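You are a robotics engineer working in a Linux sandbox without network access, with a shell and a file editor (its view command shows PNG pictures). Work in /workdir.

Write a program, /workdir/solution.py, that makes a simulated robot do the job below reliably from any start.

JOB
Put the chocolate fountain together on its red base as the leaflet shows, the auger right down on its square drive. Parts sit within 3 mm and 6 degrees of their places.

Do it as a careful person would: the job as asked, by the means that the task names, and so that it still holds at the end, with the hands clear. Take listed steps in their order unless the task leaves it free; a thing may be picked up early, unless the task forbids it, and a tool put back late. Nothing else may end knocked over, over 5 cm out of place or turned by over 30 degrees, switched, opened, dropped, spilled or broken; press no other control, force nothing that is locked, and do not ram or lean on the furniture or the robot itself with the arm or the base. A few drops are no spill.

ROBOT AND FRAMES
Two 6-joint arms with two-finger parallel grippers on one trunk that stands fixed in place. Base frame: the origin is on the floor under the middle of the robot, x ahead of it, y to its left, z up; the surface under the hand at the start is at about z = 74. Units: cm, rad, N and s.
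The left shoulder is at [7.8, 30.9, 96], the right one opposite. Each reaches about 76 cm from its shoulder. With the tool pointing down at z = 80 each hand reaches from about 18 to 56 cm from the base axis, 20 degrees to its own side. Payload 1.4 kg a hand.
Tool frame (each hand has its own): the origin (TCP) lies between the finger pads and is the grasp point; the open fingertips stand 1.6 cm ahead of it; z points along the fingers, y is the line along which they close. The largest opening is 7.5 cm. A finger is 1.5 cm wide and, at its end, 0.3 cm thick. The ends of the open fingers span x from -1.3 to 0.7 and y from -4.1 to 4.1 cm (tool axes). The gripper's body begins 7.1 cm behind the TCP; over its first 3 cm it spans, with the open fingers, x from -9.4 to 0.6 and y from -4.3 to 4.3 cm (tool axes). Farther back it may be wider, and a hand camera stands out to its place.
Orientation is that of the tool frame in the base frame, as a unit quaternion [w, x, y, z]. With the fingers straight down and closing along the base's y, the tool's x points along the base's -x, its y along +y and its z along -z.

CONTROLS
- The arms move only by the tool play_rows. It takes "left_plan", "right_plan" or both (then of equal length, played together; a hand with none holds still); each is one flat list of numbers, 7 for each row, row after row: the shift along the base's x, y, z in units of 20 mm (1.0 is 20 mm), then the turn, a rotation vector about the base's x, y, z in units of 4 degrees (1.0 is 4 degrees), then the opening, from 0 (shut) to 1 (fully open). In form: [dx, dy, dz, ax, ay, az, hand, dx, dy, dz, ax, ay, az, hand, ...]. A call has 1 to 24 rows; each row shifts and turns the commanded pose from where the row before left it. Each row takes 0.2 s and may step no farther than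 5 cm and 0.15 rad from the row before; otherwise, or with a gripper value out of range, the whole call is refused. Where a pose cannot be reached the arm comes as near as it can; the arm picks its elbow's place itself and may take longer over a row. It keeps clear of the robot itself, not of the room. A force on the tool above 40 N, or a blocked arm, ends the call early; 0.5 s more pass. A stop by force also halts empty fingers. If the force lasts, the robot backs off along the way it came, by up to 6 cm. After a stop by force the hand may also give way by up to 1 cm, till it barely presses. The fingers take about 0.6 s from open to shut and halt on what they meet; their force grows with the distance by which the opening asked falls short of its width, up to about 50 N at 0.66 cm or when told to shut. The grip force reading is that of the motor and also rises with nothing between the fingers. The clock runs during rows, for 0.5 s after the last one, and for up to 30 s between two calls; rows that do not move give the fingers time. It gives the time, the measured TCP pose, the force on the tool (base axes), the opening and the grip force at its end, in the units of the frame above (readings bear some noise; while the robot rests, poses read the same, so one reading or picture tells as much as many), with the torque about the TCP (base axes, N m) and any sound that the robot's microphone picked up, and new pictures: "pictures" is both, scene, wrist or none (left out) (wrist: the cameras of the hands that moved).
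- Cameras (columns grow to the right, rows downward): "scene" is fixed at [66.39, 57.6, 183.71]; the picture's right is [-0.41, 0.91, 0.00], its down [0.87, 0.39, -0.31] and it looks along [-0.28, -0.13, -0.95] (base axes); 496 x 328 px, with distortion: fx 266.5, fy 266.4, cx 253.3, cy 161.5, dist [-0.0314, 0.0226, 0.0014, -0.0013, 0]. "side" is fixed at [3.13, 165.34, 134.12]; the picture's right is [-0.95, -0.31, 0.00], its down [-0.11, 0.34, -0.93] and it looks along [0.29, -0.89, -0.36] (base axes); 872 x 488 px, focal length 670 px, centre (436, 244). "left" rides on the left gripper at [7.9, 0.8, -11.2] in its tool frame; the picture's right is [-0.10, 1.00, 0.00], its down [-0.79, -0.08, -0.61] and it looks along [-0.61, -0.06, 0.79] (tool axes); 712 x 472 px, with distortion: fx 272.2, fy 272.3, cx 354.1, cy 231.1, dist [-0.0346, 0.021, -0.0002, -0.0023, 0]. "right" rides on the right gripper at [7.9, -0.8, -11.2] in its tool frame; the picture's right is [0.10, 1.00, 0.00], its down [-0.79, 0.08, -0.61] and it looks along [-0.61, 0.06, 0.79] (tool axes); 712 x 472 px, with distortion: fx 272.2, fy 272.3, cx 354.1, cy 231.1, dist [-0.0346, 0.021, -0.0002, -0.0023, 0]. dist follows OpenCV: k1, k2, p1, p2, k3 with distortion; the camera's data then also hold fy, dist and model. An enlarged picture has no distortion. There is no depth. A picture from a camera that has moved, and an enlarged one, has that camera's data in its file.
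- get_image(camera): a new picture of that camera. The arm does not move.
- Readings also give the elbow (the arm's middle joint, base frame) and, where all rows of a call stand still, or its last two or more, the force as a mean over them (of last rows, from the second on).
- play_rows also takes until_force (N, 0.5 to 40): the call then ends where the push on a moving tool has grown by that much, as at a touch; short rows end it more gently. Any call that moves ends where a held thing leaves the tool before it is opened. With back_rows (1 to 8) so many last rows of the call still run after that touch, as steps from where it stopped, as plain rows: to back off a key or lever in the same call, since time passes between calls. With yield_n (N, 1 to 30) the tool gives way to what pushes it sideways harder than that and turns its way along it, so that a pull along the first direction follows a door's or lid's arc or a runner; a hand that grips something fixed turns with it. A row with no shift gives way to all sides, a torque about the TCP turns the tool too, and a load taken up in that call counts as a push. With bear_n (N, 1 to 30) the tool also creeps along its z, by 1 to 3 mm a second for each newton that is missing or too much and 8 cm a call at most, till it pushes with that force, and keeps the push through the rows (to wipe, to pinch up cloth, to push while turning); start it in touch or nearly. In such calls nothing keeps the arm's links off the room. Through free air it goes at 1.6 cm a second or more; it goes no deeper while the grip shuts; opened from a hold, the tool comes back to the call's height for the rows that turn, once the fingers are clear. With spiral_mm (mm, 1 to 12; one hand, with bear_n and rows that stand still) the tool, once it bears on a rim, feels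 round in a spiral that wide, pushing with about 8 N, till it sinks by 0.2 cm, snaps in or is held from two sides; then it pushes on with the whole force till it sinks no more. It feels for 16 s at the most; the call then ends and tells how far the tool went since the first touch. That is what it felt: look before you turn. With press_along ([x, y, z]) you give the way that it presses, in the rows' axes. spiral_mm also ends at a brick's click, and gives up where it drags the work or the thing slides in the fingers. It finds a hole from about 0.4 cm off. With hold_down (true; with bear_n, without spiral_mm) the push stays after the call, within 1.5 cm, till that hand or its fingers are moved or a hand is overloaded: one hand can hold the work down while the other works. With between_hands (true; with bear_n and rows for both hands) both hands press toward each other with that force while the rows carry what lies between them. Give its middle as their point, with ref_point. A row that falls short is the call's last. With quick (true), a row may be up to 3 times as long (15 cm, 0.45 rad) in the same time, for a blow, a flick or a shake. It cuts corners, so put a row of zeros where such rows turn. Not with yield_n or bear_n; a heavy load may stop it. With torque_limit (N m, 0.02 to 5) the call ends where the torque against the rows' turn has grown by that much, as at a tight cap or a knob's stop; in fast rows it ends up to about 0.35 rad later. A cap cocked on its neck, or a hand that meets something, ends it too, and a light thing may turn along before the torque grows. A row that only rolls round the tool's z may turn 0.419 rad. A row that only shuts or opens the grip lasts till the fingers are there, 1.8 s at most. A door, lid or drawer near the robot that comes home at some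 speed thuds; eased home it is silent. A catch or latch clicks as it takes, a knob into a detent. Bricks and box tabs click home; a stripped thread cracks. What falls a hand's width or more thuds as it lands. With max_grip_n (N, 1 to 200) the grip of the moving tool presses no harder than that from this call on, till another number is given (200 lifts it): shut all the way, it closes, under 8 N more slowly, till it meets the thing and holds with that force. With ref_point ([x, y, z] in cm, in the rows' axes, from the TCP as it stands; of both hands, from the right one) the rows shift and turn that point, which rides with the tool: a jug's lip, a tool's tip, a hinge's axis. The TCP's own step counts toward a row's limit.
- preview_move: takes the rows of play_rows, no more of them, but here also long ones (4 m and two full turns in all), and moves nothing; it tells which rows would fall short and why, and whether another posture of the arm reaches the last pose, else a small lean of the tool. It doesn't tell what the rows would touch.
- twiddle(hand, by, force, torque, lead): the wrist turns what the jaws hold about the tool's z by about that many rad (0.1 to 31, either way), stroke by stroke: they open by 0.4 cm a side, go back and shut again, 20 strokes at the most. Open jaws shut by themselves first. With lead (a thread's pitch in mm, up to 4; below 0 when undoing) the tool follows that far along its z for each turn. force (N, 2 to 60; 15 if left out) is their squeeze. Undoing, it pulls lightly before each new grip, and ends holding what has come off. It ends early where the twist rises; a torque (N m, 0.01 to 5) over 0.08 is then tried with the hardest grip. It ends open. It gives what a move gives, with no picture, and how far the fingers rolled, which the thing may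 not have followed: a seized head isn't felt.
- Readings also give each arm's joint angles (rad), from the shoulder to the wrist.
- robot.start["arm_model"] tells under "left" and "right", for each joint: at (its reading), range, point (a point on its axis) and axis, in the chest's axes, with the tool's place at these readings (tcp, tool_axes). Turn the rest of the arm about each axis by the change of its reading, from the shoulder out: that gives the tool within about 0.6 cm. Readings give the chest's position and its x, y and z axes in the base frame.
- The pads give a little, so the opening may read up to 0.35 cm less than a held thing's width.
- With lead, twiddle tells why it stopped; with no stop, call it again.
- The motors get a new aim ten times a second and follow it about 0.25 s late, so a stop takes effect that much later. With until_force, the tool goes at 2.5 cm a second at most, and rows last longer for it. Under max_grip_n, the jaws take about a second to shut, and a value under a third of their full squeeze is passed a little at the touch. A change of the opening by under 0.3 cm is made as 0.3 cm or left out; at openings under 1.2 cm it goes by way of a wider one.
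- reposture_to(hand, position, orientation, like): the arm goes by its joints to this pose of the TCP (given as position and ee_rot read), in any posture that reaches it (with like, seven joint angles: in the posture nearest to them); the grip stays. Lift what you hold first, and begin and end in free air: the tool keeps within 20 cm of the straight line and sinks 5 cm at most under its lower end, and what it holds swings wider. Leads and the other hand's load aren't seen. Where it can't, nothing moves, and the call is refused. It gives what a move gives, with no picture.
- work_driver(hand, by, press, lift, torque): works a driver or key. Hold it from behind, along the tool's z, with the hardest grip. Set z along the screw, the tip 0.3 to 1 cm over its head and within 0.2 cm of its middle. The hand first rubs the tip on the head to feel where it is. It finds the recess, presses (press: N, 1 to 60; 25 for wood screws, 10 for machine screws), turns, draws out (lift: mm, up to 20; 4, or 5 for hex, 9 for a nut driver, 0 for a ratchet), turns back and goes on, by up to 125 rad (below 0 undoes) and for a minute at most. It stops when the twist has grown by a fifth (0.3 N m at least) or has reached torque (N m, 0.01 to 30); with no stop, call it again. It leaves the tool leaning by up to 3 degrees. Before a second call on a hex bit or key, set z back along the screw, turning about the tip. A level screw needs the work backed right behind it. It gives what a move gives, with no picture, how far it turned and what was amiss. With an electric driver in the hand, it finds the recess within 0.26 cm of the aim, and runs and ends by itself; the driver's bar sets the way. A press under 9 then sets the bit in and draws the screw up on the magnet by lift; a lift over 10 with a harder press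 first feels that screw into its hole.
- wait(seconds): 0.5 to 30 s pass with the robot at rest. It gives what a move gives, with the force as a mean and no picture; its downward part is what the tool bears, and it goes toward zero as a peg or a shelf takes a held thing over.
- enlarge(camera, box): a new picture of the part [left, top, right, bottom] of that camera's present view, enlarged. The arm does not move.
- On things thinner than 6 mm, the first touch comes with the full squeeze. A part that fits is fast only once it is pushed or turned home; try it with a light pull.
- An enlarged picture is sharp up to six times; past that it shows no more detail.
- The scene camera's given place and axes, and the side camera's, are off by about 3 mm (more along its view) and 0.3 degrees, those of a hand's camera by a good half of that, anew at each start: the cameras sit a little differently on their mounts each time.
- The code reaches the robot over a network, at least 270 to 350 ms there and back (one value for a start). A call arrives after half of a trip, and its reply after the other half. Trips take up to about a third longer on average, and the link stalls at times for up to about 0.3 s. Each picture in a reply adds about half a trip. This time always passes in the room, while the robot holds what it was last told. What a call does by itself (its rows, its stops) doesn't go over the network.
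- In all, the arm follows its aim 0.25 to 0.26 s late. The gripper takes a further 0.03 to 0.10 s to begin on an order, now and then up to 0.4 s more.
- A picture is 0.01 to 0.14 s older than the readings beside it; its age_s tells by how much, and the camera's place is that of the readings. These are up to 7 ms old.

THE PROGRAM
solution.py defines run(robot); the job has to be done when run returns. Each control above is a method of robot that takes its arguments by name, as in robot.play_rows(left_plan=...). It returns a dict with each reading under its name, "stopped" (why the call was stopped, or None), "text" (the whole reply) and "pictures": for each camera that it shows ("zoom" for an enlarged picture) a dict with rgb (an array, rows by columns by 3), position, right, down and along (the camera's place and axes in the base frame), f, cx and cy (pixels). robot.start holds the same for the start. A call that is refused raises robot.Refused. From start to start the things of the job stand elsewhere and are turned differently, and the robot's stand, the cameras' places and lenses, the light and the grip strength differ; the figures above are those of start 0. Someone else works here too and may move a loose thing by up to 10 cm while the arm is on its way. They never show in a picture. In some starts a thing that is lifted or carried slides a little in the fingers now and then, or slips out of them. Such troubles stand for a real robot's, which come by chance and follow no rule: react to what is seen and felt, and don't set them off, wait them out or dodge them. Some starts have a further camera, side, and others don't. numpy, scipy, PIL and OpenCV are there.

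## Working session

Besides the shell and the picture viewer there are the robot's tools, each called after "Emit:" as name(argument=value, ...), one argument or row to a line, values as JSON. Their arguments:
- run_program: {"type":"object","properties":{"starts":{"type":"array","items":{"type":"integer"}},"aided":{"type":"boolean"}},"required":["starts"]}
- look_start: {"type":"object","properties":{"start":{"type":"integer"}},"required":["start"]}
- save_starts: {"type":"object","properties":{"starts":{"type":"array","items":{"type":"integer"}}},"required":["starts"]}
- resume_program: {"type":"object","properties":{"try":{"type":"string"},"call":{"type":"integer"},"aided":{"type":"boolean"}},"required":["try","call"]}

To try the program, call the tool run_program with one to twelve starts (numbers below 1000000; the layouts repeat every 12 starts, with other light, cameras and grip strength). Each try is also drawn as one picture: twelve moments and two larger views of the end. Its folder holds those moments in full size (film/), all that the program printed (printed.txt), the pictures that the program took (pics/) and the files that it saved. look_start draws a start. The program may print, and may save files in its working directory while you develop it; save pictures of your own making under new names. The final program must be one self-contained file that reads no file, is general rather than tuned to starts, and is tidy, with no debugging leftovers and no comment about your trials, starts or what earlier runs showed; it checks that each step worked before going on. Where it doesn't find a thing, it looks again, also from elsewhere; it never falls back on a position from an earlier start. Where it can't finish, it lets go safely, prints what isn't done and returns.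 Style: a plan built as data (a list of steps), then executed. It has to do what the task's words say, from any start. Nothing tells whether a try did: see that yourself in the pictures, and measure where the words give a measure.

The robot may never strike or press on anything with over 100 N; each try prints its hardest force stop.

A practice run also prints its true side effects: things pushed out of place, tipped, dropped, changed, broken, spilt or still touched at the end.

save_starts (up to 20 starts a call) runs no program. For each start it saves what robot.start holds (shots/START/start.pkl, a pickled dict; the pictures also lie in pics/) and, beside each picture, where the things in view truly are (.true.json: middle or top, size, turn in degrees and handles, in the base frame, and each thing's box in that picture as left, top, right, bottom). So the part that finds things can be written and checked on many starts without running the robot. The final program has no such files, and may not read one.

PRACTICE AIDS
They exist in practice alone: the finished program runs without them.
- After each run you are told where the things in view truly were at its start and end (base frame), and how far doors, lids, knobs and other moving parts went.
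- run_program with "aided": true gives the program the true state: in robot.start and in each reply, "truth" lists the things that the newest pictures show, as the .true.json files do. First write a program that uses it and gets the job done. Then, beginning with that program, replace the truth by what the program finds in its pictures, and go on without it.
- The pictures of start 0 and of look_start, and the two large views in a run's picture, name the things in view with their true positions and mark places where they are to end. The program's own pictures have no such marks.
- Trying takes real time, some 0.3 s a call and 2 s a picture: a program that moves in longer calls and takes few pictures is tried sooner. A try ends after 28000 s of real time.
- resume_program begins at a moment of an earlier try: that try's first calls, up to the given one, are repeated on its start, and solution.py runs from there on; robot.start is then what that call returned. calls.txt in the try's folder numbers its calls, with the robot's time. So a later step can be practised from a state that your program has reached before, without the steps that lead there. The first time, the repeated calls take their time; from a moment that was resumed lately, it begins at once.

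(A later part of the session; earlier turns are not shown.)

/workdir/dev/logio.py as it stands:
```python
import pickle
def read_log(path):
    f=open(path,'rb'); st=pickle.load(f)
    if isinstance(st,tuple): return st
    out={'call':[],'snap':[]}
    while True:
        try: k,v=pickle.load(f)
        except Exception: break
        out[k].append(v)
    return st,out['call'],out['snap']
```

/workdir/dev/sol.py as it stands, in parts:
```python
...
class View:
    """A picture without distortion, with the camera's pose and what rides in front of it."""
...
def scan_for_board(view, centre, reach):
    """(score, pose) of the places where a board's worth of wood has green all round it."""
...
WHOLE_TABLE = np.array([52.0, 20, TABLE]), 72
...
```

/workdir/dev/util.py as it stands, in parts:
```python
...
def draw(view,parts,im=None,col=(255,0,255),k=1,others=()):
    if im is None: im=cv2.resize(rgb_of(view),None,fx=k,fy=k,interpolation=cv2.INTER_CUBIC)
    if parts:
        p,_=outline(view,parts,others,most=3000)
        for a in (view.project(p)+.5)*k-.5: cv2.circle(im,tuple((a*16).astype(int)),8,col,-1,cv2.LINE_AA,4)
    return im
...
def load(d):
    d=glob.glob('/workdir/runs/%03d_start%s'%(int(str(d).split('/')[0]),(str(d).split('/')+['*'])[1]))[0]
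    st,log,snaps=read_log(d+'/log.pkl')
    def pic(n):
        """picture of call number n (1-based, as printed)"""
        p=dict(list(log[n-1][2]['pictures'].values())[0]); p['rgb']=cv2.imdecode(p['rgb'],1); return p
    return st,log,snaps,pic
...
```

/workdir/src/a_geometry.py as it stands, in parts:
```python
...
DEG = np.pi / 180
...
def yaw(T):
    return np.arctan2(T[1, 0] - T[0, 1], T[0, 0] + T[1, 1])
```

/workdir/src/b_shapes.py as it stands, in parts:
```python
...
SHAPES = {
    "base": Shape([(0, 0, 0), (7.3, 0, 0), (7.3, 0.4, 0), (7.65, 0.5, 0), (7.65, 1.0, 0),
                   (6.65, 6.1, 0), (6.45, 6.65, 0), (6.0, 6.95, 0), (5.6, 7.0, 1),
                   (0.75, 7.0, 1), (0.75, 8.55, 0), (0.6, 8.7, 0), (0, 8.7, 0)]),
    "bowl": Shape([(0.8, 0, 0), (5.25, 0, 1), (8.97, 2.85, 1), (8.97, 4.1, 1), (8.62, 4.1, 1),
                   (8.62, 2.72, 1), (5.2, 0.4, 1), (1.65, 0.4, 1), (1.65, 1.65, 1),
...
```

```bash
cd /workdir && cat src/g_world.py src/h_skills.py
```

```text
# -------------------------------------------------------- what is where

def lying(height, tilt):
    return spun(np.arange(0, 360, 6) * DEG) @ pose([0, 0, height], rot([0, tilt * DEG, 0]))


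# The ways in which each thing may rest, in groups that are tried one after the other, and by
# how much its height may differ.
UPRIGHT = spun(0)
RESTS = {
    "base": [UPRIGHT], "bowl": [UPRIGHT], "large": [UPRIGHT], "middle": [UPRIGHT],
    "small": [UPRIGHT], "board": [()],
    "auger": [shifted(spun(np.arange(0, 360, 45) * DEG), UP)],
    "tower": [shifted(UPRIGHT, 0.5 * UP), lying(2.83, 94.4)], "crown": [UPRIGHT],
}
HEIGHT_DOUBT = {"tower": 0.5, "auger": 0.2}
YAW_DOUBT = {"board": 3, "auger": 15, "drive": 5}
GOOD = 0.5
WHOLE_TABLE = np.array([52.0, 20, TABLE]), 72


class World:
    """The things' poses and the arms' errors, kept together in one Kalman filter."""

    def __init__(self, robot):
        self.robot = robot
        self.arms = [Arm(robot, side) for side in ("left", "right")]
        self.poses, self.fountain = {}, ["base"]
        self.slots, size = {}, 0
        for key in [*self.arms, *SHAPES]:
            count = Arm.ERRORS if key in self.arms else 6
            self.slots[key], size = np.arange(size, size + count), size + count
        self.doubt = np.zeros((size, size))
        for arm in self.arms:
            self.forget(arm, arm.first_doubt())

    def forget(self, key, doubt, follows=None):
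        """Give something a fresh doubt, added to that of the thing it stands on, if any."""
        slot = self.slots[key]
        source = slot if follows is None else self.slots[follows]
        carry = np.diag([1, 1, 1, 0, 0, 0]) if follows else np.zeros((len(slot), len(slot)))
        self.doubt[slot] = carry @ self.doubt[source]
        self.doubt[:, slot] = self.doubt[:, source] @ carry
        self.doubt[np.ix_(slot, slot)] += doubt

    def looseness(self, name, T, sideways):
        """The doubt of a thing that rests somewhere."""
        upright = lean(T) < 0.5
        return spread([sideways, sideways, HEIGHT_DOUBT.get(name, 0.02) if upright else 0.03],
                      [0.1, 0.1, YAW_DOUBT.get(name, 0.1) if upright else 3])

    def put(self, name, T, sideways):
        """Note that a thing rests on the table."""
        self.poses[name] = T
        self.forget(name, self.looseness(name, T, sideways))

    def fix(self, name, T):
        """Note that a part is fitted on the base."""
        self.poses[name] = T
        self.fountain += [name] * (name not in self.fountain)
        self.forget(name, spread([0.07, 0.07, 0.05], [0.3, 0.3, YAW_DOUBT.get(name, 0.1)]), "base")

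    def remove(self, name):
        self.poses.pop(name, None)
        self.fountain = [fitted for fitted in self.fountain if fitted != name]

    def others(self, *names):
        return [(SHAPES[name], T) for name, T in self.poses.items() if name not in names]

    def group(self, name):
        """A thing with what is fitted on it."""
        return self.fountain if name == "base" else [name]

    # The hand cameras.

    def hand_view(self, arm):
        view = View(self.robot.get_image(camera=arm.side)["pictures"][arm.side])
        view.pose = arm.tool @ arm.mount
        view.riders = [(solid, inv(arm.mount)) for solid in gripper_solids(arm.width)]
        return view

    def drift(self, arm):
        """Allow for the hand's error changing as it moves, and for things being nudged."""
        keep, slot = np.exp(-arm.travel / 0.5), self.slots[arm][Arm.DRIFT]
        arm.errors[Arm.DRIFT] *= keep
        arm.travel = 0.0
        self.doubt[slot] *= keep
        self.doubt[:, slot] *= keep
        self.doubt[np.ix_(slot, slot)] += (1 - keep ** 2) * DRIFT
        for name, axis in product(self.poses, (0, 1)):
            slot = [self.slots[each][axis] for each in self.group(name)]
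            self.doubt[np.ix_(slot, slot)] += 0.015 ** 2

    def predict(self, arm, view, name):
        """A fit that starts where a thing should show, and that twist's slopes by the state."""
        T = self.poses[name]
        slopes = np.zeros((6, len(self.doubt)))
        slopes[:, self.slots[name]], slopes[:, self.slots[arm]] = np.eye(6), -arm.slopes(T[:3, 3])
        sight = T[:3, 3] + SHAPES[name].height / 2 * T[:3, 2] - view.eye
        unmodelled = spread(0.02 + 0.001 * np.linalg.norm(sight), 0.3)
        unmodelled[:3, :3] += np.outer(sight, sight) * 0.005 ** 2
        return Fit(view, [(SHAPES[name], T)], slopes @ self.doubt @ slopes.T + unmodelled,
                   self.others(name)), slopes

    def absorb(self, arm, fit, slopes):
        """Correct the whole state by one thing's fit."""
        gain = self.doubt @ slopes.T @ fit.stiffness
        change = gain @ fit.twist
        self.doubt = self.doubt - gain @ (fit.prior - fit.doubt) @ gain.T
        self.doubt = (self.doubt + self.doubt.T) / 2
        for each in self.arms:
            each.errors += change[self.slots[each]]
        for name, T in self.poses.items():
            self.poses[name] = twisted(change[self.slots[name]], T[:3, 3]) @ T
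        fit.view.pose = arm.tool @ arm.mount

    def check_hold(self, arm, view):
        """Find the held part in the hand, where it may have slid."""
        tool, shape = arm.tool, SHAPES[arm.load]
        T = tool @ arm.hold
        axes = lever(tool[:3, 3], T[:3, 3]) @ np.kron(np.eye(2), tool[:3, :3])
        twirl = np.r_[0, 0, 0, T[:3, 2]] * YAW_DOUBT.get(arm.load, 0) * DEG / 6
        fits = []
        for slide in (1, 5):
            prior = axes @ spread(np.array([0.12, 0.1, 0.12]) * slide, [1, 1.5 * slide, 1]) @ axes.T
            fits.append(Fit(view, [(shape, T)], prior + np.outer(twirl, twirl),
                            self.others()).search())
        fit = fits[1] if fits[1].support > fits[0].support + 0.08 else fits[0]
        if fit.support > 0.8 * GOOD:
            arm.hold = inv(tool) @ fit.pose
        view.riders.append((shape, inv(arm.mount) @ arm.hold))
        return fit

    def look(self, arm):
        """Take a picture with a hand's camera and learn from it; gives it and each thing's fit."""
        self.drift(arm)
        view = self.hand_view(arm)
        fits = {arm.load: self.check_hold(arm, view)} if arm.load else {}
        sizes = {name: len(outline(view, [(SHAPES[name], T)], self.others(name))[0])
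                 for name, T in self.poses.items() if np.linalg.norm(T[:3, 3] - view.eye) < 55}
        for name in sorted(sizes, key=sizes.get, reverse=True):
            if sizes[name] >= 25:
                fit, slopes = self.predict(arm, view, name)
                fits[name] = fit = fit.search()
                if fit.merit > 0.9 * GOOD:
                    self.absorb(arm, fit, slopes)
        return view, fits

    # Searching.

    def scene_view(self):
        view = View(self.robot.get_image(camera="scene")["pictures"]["scene"])
        for arm in self.arms:
            (centres,), radii = arm.balls(arm.tool[None], arm.width)
            upper = np.linspace(centres[-1], arm.chain.hub, 6)
            view.riders.append((Balls(np.vstack([centres, upper]), np.r_[radii, [4.3] * 6] + 0.5),
                                inv(view.pose)))
        return view

    def enlarged(self, camera, view, parts, border):
        """A close view of some placed parts through a camera that has taken a view."""
        pixels = view.project([apply(T, z * UP) + (shape.radius + border) * np.array([x, y, 0])
                               for shape, T in parts for z in (0, shape.height)
                               for x, y in product((-1, 1), repeat=2)])
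        share = np.clip((np.ptp(pixels, axis=0) / view.size).max(), 1 / 6, 1)
        corner = np.clip((pixels.min(0) + pixels.max(0) - share * view.size) / 2, 0,
                         (1 - share) * view.size)
        box = [int(v) for v in (*corner, *(corner + share * view.size))]
        close = View(self.robot.enlarge(camera=camera, box=box)["pictures"]["zoom"])
        close.pose, close.riders = view.pose, view.riders
        return close

    def is_free(self, name, T):
        """Whether a thing could be at a pose, for all the things known."""
        middle = apply(T, BULK[name].height / 2 * UP)
        for other, P in self.poses.items():
            if other not in self.group(name) and "board" not in (name, other):
                gap = np.hypot(*(apply(P, BULK[other].height / 2 * UP) - middle)[:2])
                if gap < 0.8 * (BULK[name].radius + BULK[other].radius):
                    return False
        return min(np.linalg.norm(middle - arm.chain.hub) for arm in self.arms) < 86

    def credit(self, view, fit):
        """A fit's merit, less if it has no table round it, as a drawing on the leaflet has not."""
        shape, T = fit.parts[0]
        ring = spun(TURNS)[:, :3, 0] * (shape.radius + 1.5) + [*T[:2, 3], TABLE]
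        ring = ring[view.plain(ring, fit.parts + fit.others)]
        green = view.tints(ring)[0].mean() if len(ring) > 8 else 1
        return fit.merit - 0.5 * max(0.6 - green, 0)

    def hunt(self, name, camera, view, centre, reach):
        """Seek a thing on the table near a point, checking the likeliest places close up."""
        names = self.group(name)
        own = [(SHAPES[n], inv(self.poses[name]) @ self.poses[n] if n != name else np.eye(4))
               for n in names]
        others, best = self.others(*names), (GOOD, None)
        for rests in RESTS[name]:
            seeds, fits = scan_for_board(view, centre, reach) if name == "board" else [], []
            for rest in rests:
                rest = shifted(rest, TABLE * UP)
                parts = [(shape, rest @ T) for shape, T in own]
                seeds += [(score, shifted(rest, shift))
                          for score, shift in scan(view, parts, centre, reach)]
            for _, T in sorted(seeds, key=lambda seed: -seed[0]):
                if self.is_free(name, T) and all(np.linalg.norm(T - fit.pose) > 2 for fit in fits):
                    fits.append(Fit(view, [(shape, T @ P) for shape, P in own],
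                                    self.looseness(name, T, 0.5), others).refine())
                    if len(fits) == 10:
                        break
            for fit in sorted(fits, key=lambda fit: -self.credit(view, fit))[:3]:
                if best[0] < GOOD + 0.15:
                    close = self.enlarged(camera, view, fit.parts, 2.5) if camera else view
                    fit = Fit(close, fit.parts, self.looseness(name, fit.pose, 0.5), others).search()
                    best = max(best, (self.credit(view, fit), fit), key=lambda found: found[0])
            if best[0] > GOOD + 0.15:
                break
        return best[1]

    def adopt(self, name, fit):
        """Take on the pose of a thing that was found, and of what is fitted on it."""
        self.put(name, fit.pose, 0.5)
        for fitted, (_, T) in list(zip(self.group(name), fit.parts))[1:]:
            self.fix(fitted, T)
        if name == "base":
            self.remove("drive")

    def survey(self, names):
        """Seek things with the scene camera; gives those that it did not find."""
        view, missing = self.scene_view(), []
        for name in names:
            on_board = name == "auger" and "board" in self.poses
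            place = (self.poses["board"][:3, 3], 7) if on_board else WHOLE_TABLE
            fit = self.hunt(name, "scene", view, *place)
            if fit:
                self.adopt(name, fit)
            else:
                missing.append(name)
        return missing

    def find_drive(self, arm, view):
        """Read how the square drive is turned, from a hand's view of the base."""
        T = shifted(pose(self.poses["base"][:3, 3]), 8.7 * UP)
        close = self.enlarged(arm.side, view, [(SHAPES["drive"], T)], 1.5)
        fit = max((Fit(close, [(SHAPES["drive"], T @ turn)], spread([0.12, 0.12, 0.05], [0.2, 0.2, 6])).search()
                   for turn in spun(np.arange(0, 90, 10) * DEG)), key=lambda fit: fit.merit)
        if fit.merit > 0.8 * GOOD:
            self.fix("drive", pose(T[:3, 3], rot(yaw(fit.pose) * UP)))
        return fit


# ------------------------------------------------------------ getting about

def perch(arm, bearing):
    """A pose high up and close to the shoulder."""
    return pose(arm.chain.hub * [1, 1, 0] + [30 * np.cos(bearing), 30 * np.sin(bearing), 111],
                tool_axes(bearing, 35 * DEG))


def bearing_of(arm, point):
    return np.arctan2(*(point[:2] - arm.chain.hub[:2])[::-1])


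def vantage(arm, point, poses, distance, aside=0.0):
    """A free tool pose from which the hand's camera shows a point clear of the fingers."""
    sight, tools, costs = rot([0, -17 * DEG, 0]) @ UP, [], []
    for tilt, turn, far in product(range(0, 50, 8), range(-45, 46, 15), (1, 1.2, 1.45, 1.8)):
        R = tool_axes(bearing_of(arm, point) + turn * DEG, tilt * DEG)
        tools.append(pose(point - R @ (far * distance * sight + arm.mount[:3, 3]), R))
        costs.append(0.02 * tilt + 0.03 * abs(turn - aside) + 4 * (far - 1))
    tools = np.array(tools)
    costs = costs + strain(arm, tools)
    costs[room(arm, tools, arm.width, poses, load=arm.burden).min(0) < arm.margin + 0.5] = np.inf
    if not np.isfinite(costs).any():
        raise Setback(f"the {arm.side} hand cannot look there")
    return tools[costs.argmin()]


class Hands:
    """The moves and looks that all the work is made of."""

    def __init__(self, robot):
        self.world = World(robot)
        self.arms, self.poses = self.world.arms, self.world.poses
        self.parked = set()

    def go(self, arm, goal):
        """Travel clear of the things, with the other arm out of the way."""
        for other in set(self.arms) - self.parked - {arm}:
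            self.park(other)
        self.travel(arm, goal)

    def travel(self, arm, goal):
        self.parked.discard(arm)
        arm.follow(route(arm, goal, self.poses))

    def park(self, arm, bearing=95):
        """Swing an arm out to its own side."""
        rest, start = perch(arm, np.sign(arm.chain.hub[1]) * bearing * DEG), arm.tool
        if self.poses:
            self.travel(arm, rest)
        else:
            high = perch(arm, bearing_of(arm, start[:3, 3]))
            arm.follow(np.vstack([arm.line(start, high, 3), arm.line(high, rest, 3.5)]))
        self.parked.add(arm)

    def look(self, arm, wanted=None):
        """Look with a hand, and follow up things that are no longer where they were."""
        view, fits = self.world.look(arm)
        for name, fit in fits.items():
            fitted = name in self.world.fountain
            gone = all(f.merit < 0.7 * GOOD for n, f in fits.items()
                       if n in self.world.group("base" if fitted else name))
            needed = name == wanted or fitted and wanted in self.world.fountain
            if gone and name not in (arm.load, "board") and fit.count > (25 if needed else 70):
                self.chase("base" if fitted else name, view, needed)
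        return view, fits

    def chase(self, name, view, needed):
        before = self.poses[name]
        fit = self.world.hunt(name, None, view, before[:3, 3], 11)
        if fit and (needed or fit.merit > GOOD + 0.15 and np.linalg.norm(fit.pose - before) > 1.5):
            self.world.adopt(name, fit)
            if needed or not any(arm.load for arm in self.arms):
                raise Setback(f"the {name} has been moved")
        elif needed:
            raise Lost(name)

    def view_from_above(self, arm, name, distance=32, aside=0.0):
        middle = apply(self.poses[name], SHAPES[name].height / 2 * UP)
        self.go(arm, vantage(arm, middle, self.poses, distance, aside))
        return self.look(arm, name)

    def calibrate(self, arm, name):
        """Learn an arm's errors from some looks before it goes near anything."""
        if arm.margin > Arm.CLOSE:
            for aside in (-25, 25):
                self.view_from_above(arm, name, 36, aside)
            arm.margin = Arm.CLOSE

    def find(self, names):
        """Seek things with the scene camera, moving the arms elsewhere where that fails."""
        for bearing in (95, 135, 60):
            for arm in self.arms:
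                if bearing != 95 or arm not in self.parked:
                    self.park(arm, bearing)
            names = self.world.survey(names)
            if not names:
                return
        raise Setback("cannot find: " + ", ".join(names))


# ------------------------------------------------------------ handling parts

class Job(Hands):
    """Taking parts, moving them about the table and fitting them."""

    def close_in(self, step, choice):
        """Bring the open fingers round a part, looking on the way."""
        arm, name = choice.arm, step.part
        arm.move(backed(self.poses[name] @ choice.grasp, 0.35), 1.5)
        for _ in range(3):
            self.look(arm, name)
            start = arm.tool[:3, 3]
            arm.settle(self.poses[name] @ choice.grasp, (0.18, 0.13), choice.grip.touch)
            if np.linalg.norm(arm.tool[:3, 3] - start) < 0.6:
                break

    def take(self, step, choice, lift=True):
        """Grip a part and lift it free."""
        arm, name, grip = choice.arm, step.part, choice.grip
        self.calibrate(arm, name)
        arm.open_to(grip.width + OPENING)
        self.go(arm, backed(self.poses[name] @ choice.grasp))
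        self.look(arm, name)
        entry = arm.tool
        try:
            self.close_in(step, choice)
            hold = inv(arm.tool) @ self.poses[name]
            arm.open_to(0)
            if abs(arm.width - grip.width + 0.15) > 0.45:
                raise Setback(f"the {name} is not between the fingers")
        except Setback:
            arm.open_to(grip.width + OPENING)
            arm.move(entry, 1.2)
            raise
        rise = rise_of(step, self.poses[name], self.poses)
        arm.load, arm.grip = name, grip
        arm.hold = shifted(hold, [0, -apply(hold, grip.height * UP)[1], 0])
        self.world.remove(name)
        if lift:
            arm.carry(shifted(arm.held, rise * UP), 0.8)
        self.look(arm)

    def let_go(self, arm):
        """Open the fingers and draw the hand away."""
        arm.relax()
        arm.load = None
        arm.open_to(arm.grip.width + OPENING)
        arm.move(backed(arm.tool), 1.2)

    def best_turn(self, arm, step, T, by=5):
        """How to turn a held part about its axis so that the hand can leave it at a pose."""
        turns = spun(np.arange(0, 360, by) * DEG)
        costs = handling(arm, step, T, T @ turns @ inv(arm.hold), arm.grip.width, self.poses)
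        if not np.isfinite(costs).any():
            raise Setback(f"the {step.part} cannot be put there as it is held")
        return turns[costs.argmin()]

    def set_down(self, arm, step, spot):
        """Stand the held part on the table."""
        spot = spot @ self.best_turn(arm, step, spot)
        self.go(arm, shifted(spot, 2.6 * UP) @ inv(arm.hold))
        self.look(arm)
        arm.carry(shifted(spot, 0.6 * UP))
        arm.carry(shifted(spot, -0.3 * UP), 0.4, learn=False)
        self.leave(arm)

    def leave(self, arm):
        """Let go of a part that stands on the table, and see where it is."""
        name, T = arm.load, arm.held
        self.world.put(name, pose([*T[:2, 3], TABLE], rot(yaw(T) * UP)), 0.4)
        self.let_go(arm)
        self.look(arm, name)

    def slide(self, step, choice, spot):
        """Pinch a part that is too far away to be lifted, and draw it over the table."""
        arm, way = choice.arm, (spot - self.poses[step.part])[:3, 3]
        self.take(step, choice, lift=False)
        arm.carry(shifted(arm.held, way))
        self.leave(arm)

    def read_drive(self, arm):
        """Look at the square drive from close by."""
        top = shifted(self.poses["base"], 9.5 * UP)[:3, 3]
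        for aside in (0, 30, -30):
            if "drive" not in self.poses:
                self.go(arm, vantage(arm, top, self.poses, 20, aside))
                self.world.find_drive(arm, self.look(arm, "base")[0])

    def stand_off(self, arm, tool):
        """A pose short of another, from where the load does not hide what is under that one."""
        back = -unit(tool[:3, 2] * [1, 1, 0])
        tools = np.array([shifted(tool, far * back + high * UP)
                          for far in (10, 7, 4, 0) for high in (2, 5, 0)])
        fine = np.isfinite(strain(arm, tools)) & (
            room(arm, tools, arm.width, self.poses, load=arm.burden).min(0) > 1.4)
        return tools[fine.argmax()] if fine.any() else tool

    def seat(self, arm, step):
        """Bring the held part over the base, lower it through each narrow place and let go."""
        turn = self.best_turn(arm, step, seat_of(step, self.poses), 90 if step.twists else 5)

        def place(height, twist=0):
            T = shifted(seat_of(step, self.poses), (height - step.seat) * UP)
            return T @ turn @ spun(twist * DEG)[0]

        above = step.gates[0][0] + 1.6
        self.go(arm, self.stand_off(arm, place(above) @ inv(arm.hold)))
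        self.look(arm, "base")
        self.go(arm, place(above) @ inv(arm.hold))
        try:
            for gate in step.gates:
                self.thread(arm, step, place, *gate)
        except Setback:
            if arm.load:
                arm.carry(shifted(arm.held, max((place(above) - arm.held)[2, 3], 0.1) * UP))
            raise
        self.world.remove("drive")
        self.world.fix(step.part, pose(place(step.seat)[:3, 3], rot(yaw(arm.held) * UP)))
        self.let_go(arm)
        self.inspect(arm, step)

    def sink(self, arm, place, height, stroke=1.3, learn=True):
        """Lower the held part in strokes; tells whether it got there without catching."""
        start = (arm.held - place(0))[2, 3]
        count = int(np.ceil(max(start - height, 0) / stroke))
        for aim in np.linspace(start, height, count + 1)[1:]:
            arm.carry(place(aim), learn=learn)
            if (arm.held - place(aim))[2, 3] > 0.45:
                return False
        return True

    def thread(self, arm, step, place, gate, leeway):
        """Pass a narrow place, and go home if it is the last.

        The joints run true only while they keep their direction, so the part glides down on its
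        aim, and goes back up for a fresh run if it is off the axis or catches.
        """
        last = gate == step.gates[-1][0]
        for attempt in range(14):
            twists = step.twists or (0,)
            aimed = partial(place, twist=twists[attempt % len(twists)])
            self.sink(arm, aimed, gate + 1.6)
            self.look(arm, "base")
            for height in (1.1, 0.7, 0.35) if last else (0.7,):
                arm.carry(aimed(gate + height))
            if np.hypot(*(arm.held - aimed(0))[:2, 3]) < leeway * (1.1 + 0.15 * attempt):
                arm.carry(aimed(gate - 0.6), learn=False)
                if last:
                    self.look(arm)
                if (arm.held - aimed(gate))[2, 3] < -0.25 and (not last or self.home(arm, step, aimed)):
                    return
            arm.carry(aimed(gate + 1.9))
        raise Setback(f"the {step.part} does not go down")

    def home(self, arm, step, place):
        """Press the held part lightly to its seat; tells whether it is there."""
        self.sink(arm, place, step.seat + 0.2, learn=False)
        for press in (0.2, 0.5):
            arm.carry(place(step.seat - press), learn=False)
            self.look(arm)
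            if (arm.held - place(step.seat))[2, 3] < 0.2 and lean(arm.held) < 4 * DEG:
                return True
        return False

    def inspect(self, arm, step):
        """Check with the fingers clear that a part sits in its place."""
        name, view = step.part, self.look(arm)[0]
        T, loose = self.poses[name], spread([0.12, 0.12, 0.6], [3, 3, YAW_DOUBT.get(name, 0)])
        fit = Fit(view, [(SHAPES[name], T)], loose, self.world.others(name)).search()
        if fit.count < 40:
            return fit
        if fit.merit < 0.8 * GOOD:
            self.world.remove(name)
            raise Lost(name)
        if abs(fit.twist[2]) > 0.35 or lean(fit.pose) > 5 * DEG:
            self.world.remove(name)
            self.world.put(name, fit.pose, 0.2)
            raise Setback(f"the {name} does not sit in its place")
        return fit
```

```bash
cd /workdir && cat src/z_run.py dev/hook.py dev/util.py dev/replay.py dev/ed.py build.py
```

```text
# -------------------------------------------------------------- the whole job

def ground_of(poses):
    """The part of the table that the things show to be there."""
    feet = [T[:2, 3] + way * BULK[name].radius * (name != "board")
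            for name, T in poses.items() for way in spun(TURNS)[:, :2, 0]]
    return Solid([(x, y, z) for x, y in feet for z in (0, 2 * TABLE)])


def arrange(job, steps, ground):
    """Move those parts that no hand could take straight to their places when their turn comes."""
    arms, poses, later = job.arms, job.poses, dict(job.poses)
    for step in steps:
        seating = {arm: seating_costs(arm, step, later) for arm in arms}
        for _ in range(3):
            later[step.part] = poses[step.part]
            cost = direct_way(step, poses[step.part], later, seating).cost
            if cost < 7:
                break
            choice, spot = way_round(arms, step, poses, later, ground)
            if spot is not None and choice.cost < cost + 3:
                job.take(step, choice)
                job.set_down(choice.arm, step, spot)
            elif cost > 12:
                choice, spot = way_nearer(arms, step, poses, ground)
                if spot is None:
                    break
                job.slide(step, choice, spot)
        later[step.part] = seat_of(step, later)


def fit_part(job, step):
    """Take a part, unless a hand has it already, and put it in its place."""
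    arm = next((arm for arm in job.arms if arm.load), None)
    if arm is None:
        if step.twists:
            base = job.poses["base"][:3, 3]
            near = min(job.arms, key=lambda arm: np.linalg.norm(arm.chain.hub - base))
            job.calibrate(near, "base")
            job.read_drive(near)
        seating = {arm: seating_costs(arm, step, job.poses) for arm in job.arms}
        choice = direct_way(step, job.poses[step.part], job.poses, seating)
        if choice.cost == np.inf:
            raise Setback(f"no hand can take the {step.part} to its place")
        arm = choice.arm
        job.calibrate(arm, "base")
        job.take(step, choice)
    job.seat(arm, step)


def carry_out(job, steps, ground):
    """Do the first of some steps, trying again after setbacks."""
    lost = None
    for _ in range(8):
        try:
            if lost:
                job.find([lost])
                lost = None
            if not any(arm.load for arm in job.arms):
                arrange(job, steps, ground)
            return fit_part(job, steps[0])
        except Setback as setback:
            print(f"{steps[0].part}: {setback}")
            lost = setback.name if isinstance(setback, Lost) else lost
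    raise Setback("too many setbacks")


def run(robot):
    job, steps = Job(robot), list(PLAN)
    try:
        job.find(list(RESTS))
        ground = ground_of(job.poses)
        while steps:
            carry_out(job, steps, ground)
            steps.pop(0)
    except (Setback, robot.Refused) as reason:
        print(f"Not fitted: {', '.join(step.part for step in steps)} ({reason})")
    for arm in job.arms:
        if not arm.load and arm not in job.parked:
            job.park(arm)
    job.world.scene_view()


# ---- development hook
import pickle, time, os, traceback
class Tap:
    def __init__(s, robot):
        s.r, s.start, s.Refused, s.log, s.truth, s.n = robot, robot.start, robot.Refused, [], {}, 0
        s.file = open('log.pkl', 'wb'); pickle.dump(robot.start, s.file); s.note(robot.start); s.spent = {}; s.time = 0; s.last = robot.start
    def note(s, r):
        for t in r.get('truth') or []: s.truth[t['name']] = t
        s.fresh = {t['name'] for t in r.get('truth') or []}
    def __getattr__(s, name):
        def call(**k):
            t0 = time.time(); r = getattr(s.r, name)(**k); s.n += 1; s.spent[name] = s.spent.get(name, 0) + time.time() - t0
            if r.get('pictures'): s.note(r)
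            keep = dict(r); keep['pictures'] = {c: {**p, 'rgb': cv2.imencode('.png', p['rgb'])[1]} for c, p in (r.get('pictures') or {}).items()}
            pickle.dump(('call', (name, k, keep)), s.file); s.last = r; s.time = r.get('time_s', getattr(s, 'time', 0))
            if r.get('stopped'): print('   STOPPED', s.n, r['stopped'])
            return r
        return call
LONG={'base':'fountain base','bowl':'fountain bowl','auger':'fountain auger','tower':'fountain tower','large':'large fountain tier','middle':'middle fountain tier','small':'small fountain tier','crown':'fountain crown','board':'peg board'}
def versus(tap, name, T):
    t = tap.truth.get(LONG.get(name))
    if t is None: return ''
    c = apply(T, [0, 0, t['size'][2] / 2]); g = np.array(t['centre'], float)
    if name == 'base': g[:2] += rot([0, 0, t['yaw'] * DEG])[:2, 1] * 0.4
    return f"err{np.round(c - g, 2).tolist()} tilt {lean(T) / DEG:.1f}/{t['tilt']}" + (f" yaw {wrap(yaw(T) - t['yaw'] * DEG) / DEG:.0f}" if name in ('auger', 'board') else '')
def overlay(view, fits, fn):
    im = cv2.resize(np.clip((view.image / 16) ** 2 - 12, 0, 255).astype(np.uint8), None, fx=1.5, fy=1.5, interpolation=cv2.INTER_CUBIC)
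    for name, (parts, others, col, txt) in fits.items():
        p, _ = outline(view, parts, others)
        px = (view.project(p) + .5) * 1.5 - .5
        for a in px: cv2.circle(im, tuple((a * 16).astype(int)), 8, col, -1, cv2.LINE_AA, 4)
        if len(px): cv2.putText(im, txt, tuple(px.mean(0).astype(int)), 0, .45, (255, 255, 0), 1, cv2.LINE_AA)
    cv2.putText(im, fn, (4, 14), 0, .5, (255, 255, 0), 1, cv2.LINE_AA)
    cv2.imwrite(fn, im[..., ::-1], [cv2.IMWRITE_JPEG_QUALITY, 85])
def snapshot(w):
    return dict(poses=dict(w.poses), doubt=w.doubt.copy(), fountain=list(w.fountain), arms=[{k: copy(v) for k, v in a.__dict__.items() if k not in ('robot', 'chain', 'grip')} for a in w.arms])
SNAPS = []
_look = World.look
def look(self, arm, *a, **k):
    tap = self.robot; pickle.dump(('snap', (tap.n, arm.side, snapshot(self))), tap.file); before = arm.tool; hold = arm.hold
    view, fits = _look(self, arm, *a, **k)
    d = arm.tool[:3, 3] - before[:3, 3]
    print(f"  look {tap.n} {arm.side[0]} w{arm.width} {np.round(arm.tool[:3, 3], 1).tolist()} corr {np.round(d, 2).tolist()} {np.linalg.norm(rotvec(arm.tool[:3, :3] @ before[:3, :3].T)) / DEG:.2f}deg", ' '.join(f"{n}:{f.support:.2f}/{f.count}" for n, f in fits.items()))
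    if arm.load and hold is not None:
        T = arm.tool @ arm.hold
        print(f"      held {arm.load} off seat {np.round((T - seat_of(next(s for s in PLAN if s.part == arm.load), self.poses))[:3, 3], 2).tolist()} moved {np.round(arm.tool[:3, :3] @ (arm.hold - hold)[:3, 3], 2).tolist()} {np.linalg.norm(rotvec(arm.hold[:3, :3] @ hold[:3, :3].T)) / DEG:.1f}deg", versus(tap, arm.load, T) if LONG[arm.load] in tap.fresh else '', '|', versus(tap, self.fountain[-1], self.poses[self.fountain[-1]]).split(' tilt')[0])
    riders = view.riders; view.riders = riders[:4]; show = {}
    for n, f in fits.items():
        T = arm.tool @ arm.hold if n == arm.load else self.poses.get(n, f.pose)
        show[n] = ([(SHAPES[n], T)], self.others(n) + ([(SHAPES[arm.load], arm.tool @ arm.hold)] if arm.load and n != arm.load else []), (0, 255, 255) if n == arm.load else (255, 0, 255) if f.merit > .45 else (255, 0, 0), f"{n} {f.support:.2f}")
    overlay(view, show, f"look{tap.n:04d}.jpg"); view.riders = riders
    return view, fits
World.look = look
_search = Fit.search
def _hunt(self, name, *a, _h=World.hunt, **k):
    seen = []
    def search(f, *aa, **kk):
        r = _search(f, *aa, **kk); seen.append(r); return r
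    Fit.search = search; t0 = time.time()
    try: ok = _h(self, name, *a, **k)
    finally: Fit.search = _search
    print(f"  hunt {self.robot.n} {name} {bool(ok)} {time.time() - t0:.1f}s", [(np.round(f.pose[:2, 3]).tolist(), round(f.merit, 2)) for f in seen], versus(self.robot, name, ok.pose) if ok else '')
    return ok
World.hunt = _hunt
def _trace(cls, name):
    f = getattr(cls, name)
    def g(self, *a, **k):
        tap = getattr(self, 'world', self).robot
        def s(x):
            if isinstance(x, Choice): return f"{x.arm.side} t{np.arccos(-x.grasp[2, 2]) / DEG:.0f} c{x.cost:.1f} touch{x.grip.touch}"
            if isinstance(x, Step): return x.part
            if isinstance(x, Arm): return x.side
            if isinstance(x, np.ndarray): return np.round(x[:3, 3], 2).tolist() if x.shape == (4, 4) else ''
            return '' if callable(x) or isinstance(x, View) else round(x, 2) if isinstance(x, float) else x
        print(f"{name} {tap.n} t={getattr(tap, 'time', 0):.0f}", *[s(x) for x in a]); r = f(self, *a, **k)
        if name == 'inspect': print('   inspect', round(r.merit, 2), r.count, np.round(r.twist[:3], 2), round(lean(r.pose) / DEG, 1))
        if name == 'find_drive': print('   drive', round(r.merit, 2), round(yaw(r.pose) / DEG % 90, 1), np.round(r.twist, 2)); overlay(r.view, {'d': (r.parts, [], (255, 0, 255), '')}, f'look{tap.n:04d}_drive.jpg')
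        
        return r
    setattr(cls, name, g)
for _n in 'take set_down slide seat thread home inspect park find chase'.split(): _trace(Job, _n)
_trace(World, 'find_drive')
_carry = Arm.carry
def carry(self, T, pace=0.7, learn=True):
    _carry(self, T, pace, learn); d = self.held - T
    print(f"        carry {self.robot.n} z{T[2, 3] - 74:.2f} miss {np.round(d[:3, 3] * 10).astype(int).tolist()}{'' if learn else ' *'}")
Arm.carry = carry
_run = run
def run(robot):
    tap = Tap(robot); t0 = time.time()
    try: _run(tap)
    except Exception: print(traceback.format_exc())
    finally:
        print(f'real {time.time() - t0:.0f}s calls {tap.n} cpu {time.process_time():.0f}', {k: round(v) for k, v in tap.spent.items()})
        tap.file.close()
import sys,pickle,json,time,glob,os
sys.path.insert(0,'/workdir/dev')
from sol import *
from logio import read_log
from PIL import Image
np.set_printoptions(suppress=True,linewidth=200,precision=2)
NAMES={'fountain base':'base','fountain bowl':'bowl','fountain auger':'auger','fountain tower':'tower','large fountain tier':'large','middle fountain tier':'middle','small fountain tier':'small','fountain crown':'crown','peg board':'board'}
def true_things(lst):
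    out={}
    for t in lst:
        n=NAMES.get(t['name'])
        if n and t['tilt']<3: out[n]=pose([*t['centre'][:2],t['foot_top_z'][0]],rot([0,0,t['yaw']*DEG]))@pose([0,0.4*(n=='base'),0])
    return out
def read_pose(r,side):
    q=r[side+'_ee_rot']; return pose(r[side+'_position'],Rotation.from_quat([q[1],q[2],q[3],q[0]]).as_matrix())
def rgb_of(view): return np.clip((view.image/16)**2-12,0,255).astype(np.uint8)
def draw(view,parts,im=None,col=(255,0,255),k=1,others=()):
    if im is None: im=cv2.resize(rgb_of(view),None,fx=k,fy=k,interpolation=cv2.INTER_CUBIC)
    if parts:
        p,_=outline(view,parts,others,most=3000)
        for a in (view.project(p)+.5)*k-.5: cv2.circle(im,tuple((a*16).astype(int)),8,col,-1,cv2.LINE_AA,4)
    return im
def tile(ims,out,cols=2,scale=1):
    H=max(i.shape[0] for i in ims);W=max(i.shape[1] for i in ims);M=np.zeros((H*((len(ims)+cols-1)//cols),W*cols,3),np.uint8)
    for k,i in enumerate(ims): M[k//cols*H:k//cols*H+i.shape[0],k%cols*W:k%cols*W+i.shape[1]]=i
    if scale!=1: M=cv2.resize(M,None,fx=scale,fy=scale,interpolation=cv2.INTER_AREA)
    Image.fromarray(M).save(out)
def start_of(i):
    s=pickle.load(open(f'/workdir/shots/{i}/start.pkl','rb')); L={}
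    for f in glob.glob(f'/workdir/shots/{i}/pics/*.true.json'):
        for t in json.load(open(f))['things']: L[t['name']]=t
    s['truth']=list(L.values()); return s
class Stub:
    def __init__(s,start): s.start=start
def load(d):
    d=glob.glob('/workdir/runs/%03d_start%s'%(int(str(d).split('/')[0]),(str(d).split('/')+['*'])[1]))[0]
    st,log,snaps=read_log(d+'/log.pkl')
    def pic(n):
        """picture of call number n (1-based, as printed)"""
        p=dict(list(log[n-1][2]['pictures'].values())[0]); p['rgb']=cv2.imdecode(p['rgb'],1); return p
    return st,log,snaps,pic
def world_at(st,snap):
    w=World(Stub(st)); w.poses.update(snap['poses']); w.doubt=snap['doubt'].copy(); w.fountain=list(snap['fountain'])
    for a,d in zip(w.arms,snap['arms']): a.__dict__.update({k:copy(v) for k,v in d.items()})
    return w
def paint(view,parts,others=(),k=2,width=.7):
    im=cv2.resize(rgb_of(view),None,fx=k,fy=k,interpolation=cv2.INTER_CUBIC)
    p,t=outline(view,parts,others); px,n=in_picture(view,p,t); o,s=view.find_edges(px,n,2); l=(s*np.exp(-.5*(o/width)**2)).max(1)
    for a,v in zip((px+.5)*k-.5,l): cv2.circle(im,tuple((a*16).astype(int)),12,(int(255*(1-v)),0,int(255*v)),-1,cv2.LINE_AA,4)
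    return im
"""replay.py RUNDIR [upto]: run solution.py against the logged replies (in /tmp/replay)."""
import sys,pickle,os,cv2,numpy as np
sys.path.insert(0,'/workdir')
import solution
from logio import read_log
class End(BaseException): pass
class Fake:
    class Refused(Exception): pass
    def __init__(s,d,upto=10**9): s.start,s.log,s.snaps=read_log(d+'/log.pkl'); s.i=0; s.upto=upto
    def __getattr__(s,name):
        def call(**k):
            if s.i>=min(len(s.log),s.upto) or s.log[s.i][0]!=name: print('END of replay at',s.i,name); raise End()
            r=dict(s.log[s.i][2]); s.i+=1
            r['pictures']={c:{**p,'rgb':cv2.imdecode(p['rgb'],1)} for c,p in r['pictures'].items()}
            return r
        return call
if __name__=='__main__':
    f=Fake(os.path.abspath(sys.argv[1]),*map(int,sys.argv[2:])); os.makedirs('/tmp/replay',exist_ok=True); os.chdir('/tmp/replay')
    try: solution.run(f)
    except End: pass
def sub(path, old, new, count=1):
    path='/workdir/'+path; s=open(path).read(); assert old in s, (path, old); open(path,'w').write(s.replace(old,new,count))
def between(path, a, b, new):
    path='/workdir/'+path; s=open(path).read(); i=s.index(a); j=s.index(b,i) if b else len(s); open(path,'w').write(s[:i]+new+s[j:])
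import glob,sys
src=''.join(open(f).read() for f in sorted(glob.glob('/workdir/src/*.py')))
open('/workdir/dev/sol.py','w').write(src)
extra=''.join('\n\n'+open(f).read() for f in sys.argv[1:])
open('/workdir/solution.py','w').write(src+extra)
compile(src+extra,'solution.py','exec')
```

```bash
cd /workdir && cat dev/boardtest.py && cat > dev/an21.py <<'E'
from util import *
st,log,snaps,pic=load('15/8')
for i,l in enumerate(log[:8]): print(i+1,l[0],list(l[2]['pictures']))
v=View(pic(5))
f=scan_for_board(v,*WHOLE_TABLE)
f.sort(key=lambda s:-s[0])
for s,T in f[:5]: print(round(s,2),T[:3,3],yaw(T)/DEG)
print([t for t in st['truth'] if 'board' in t['name']])
im=draw(v,[(SHAPES['board'],f[0][1])],k=3)
Image.fromarray(im).save('/tmp/a.png')
E
cd dev && python3 an21.py; free -m; nproc
```

```text
from util import *
for i in range(24):
    s=start_of(i); P=true_things(s['truth']); v=View(s['pictures']['scene']); t=time.time()
    f=sorted(scan_for_board(v,*WHOLE_TABLE),key=lambda x:-x[0])
    far=[round(sc,2) for sc,T in f if np.linalg.norm((T-P['board'])[:2,3])>4][:1]
    print(i,f'{time.time()-t:.1f}s',(round(f[0][0],2),np.round((f[0][1]-P['board'])[:2,3],1),round(wrap(yaw(f[0][1])-yaw(P['board']),np.pi)/DEG)) if f else None,far)
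1 play_rows []
2 play_rows []
3 play_rows []
4 play_rows []
5 get_image ['scene']
6 enlarge ['zoom']
7 enlarge ['zoom']
8 enlarge ['zoom']
1.0 [32. -4. 74.] 20.0
0.93 [31.2 -4.8 74. ] 16.0
0.85 [31.2 -4.  74. ] 12.0
0.79 [31.2 -4.  74. ] 8.0
0.79 [32. -4. 74.] 24.0
[{'name': 'peg board', 'centre': [32.0, -4.9, 75.1], 'size': [20.0, 7.0, 2.3], 'yaw': -164.0, 'tilt': 0, 'foot_top_z': [74.0, 76.3]}]
               total        used        free      shared  buff/cache   available
Mem:            3984         301        3514          13         388        3683
Swap:              0           0           0
2
```

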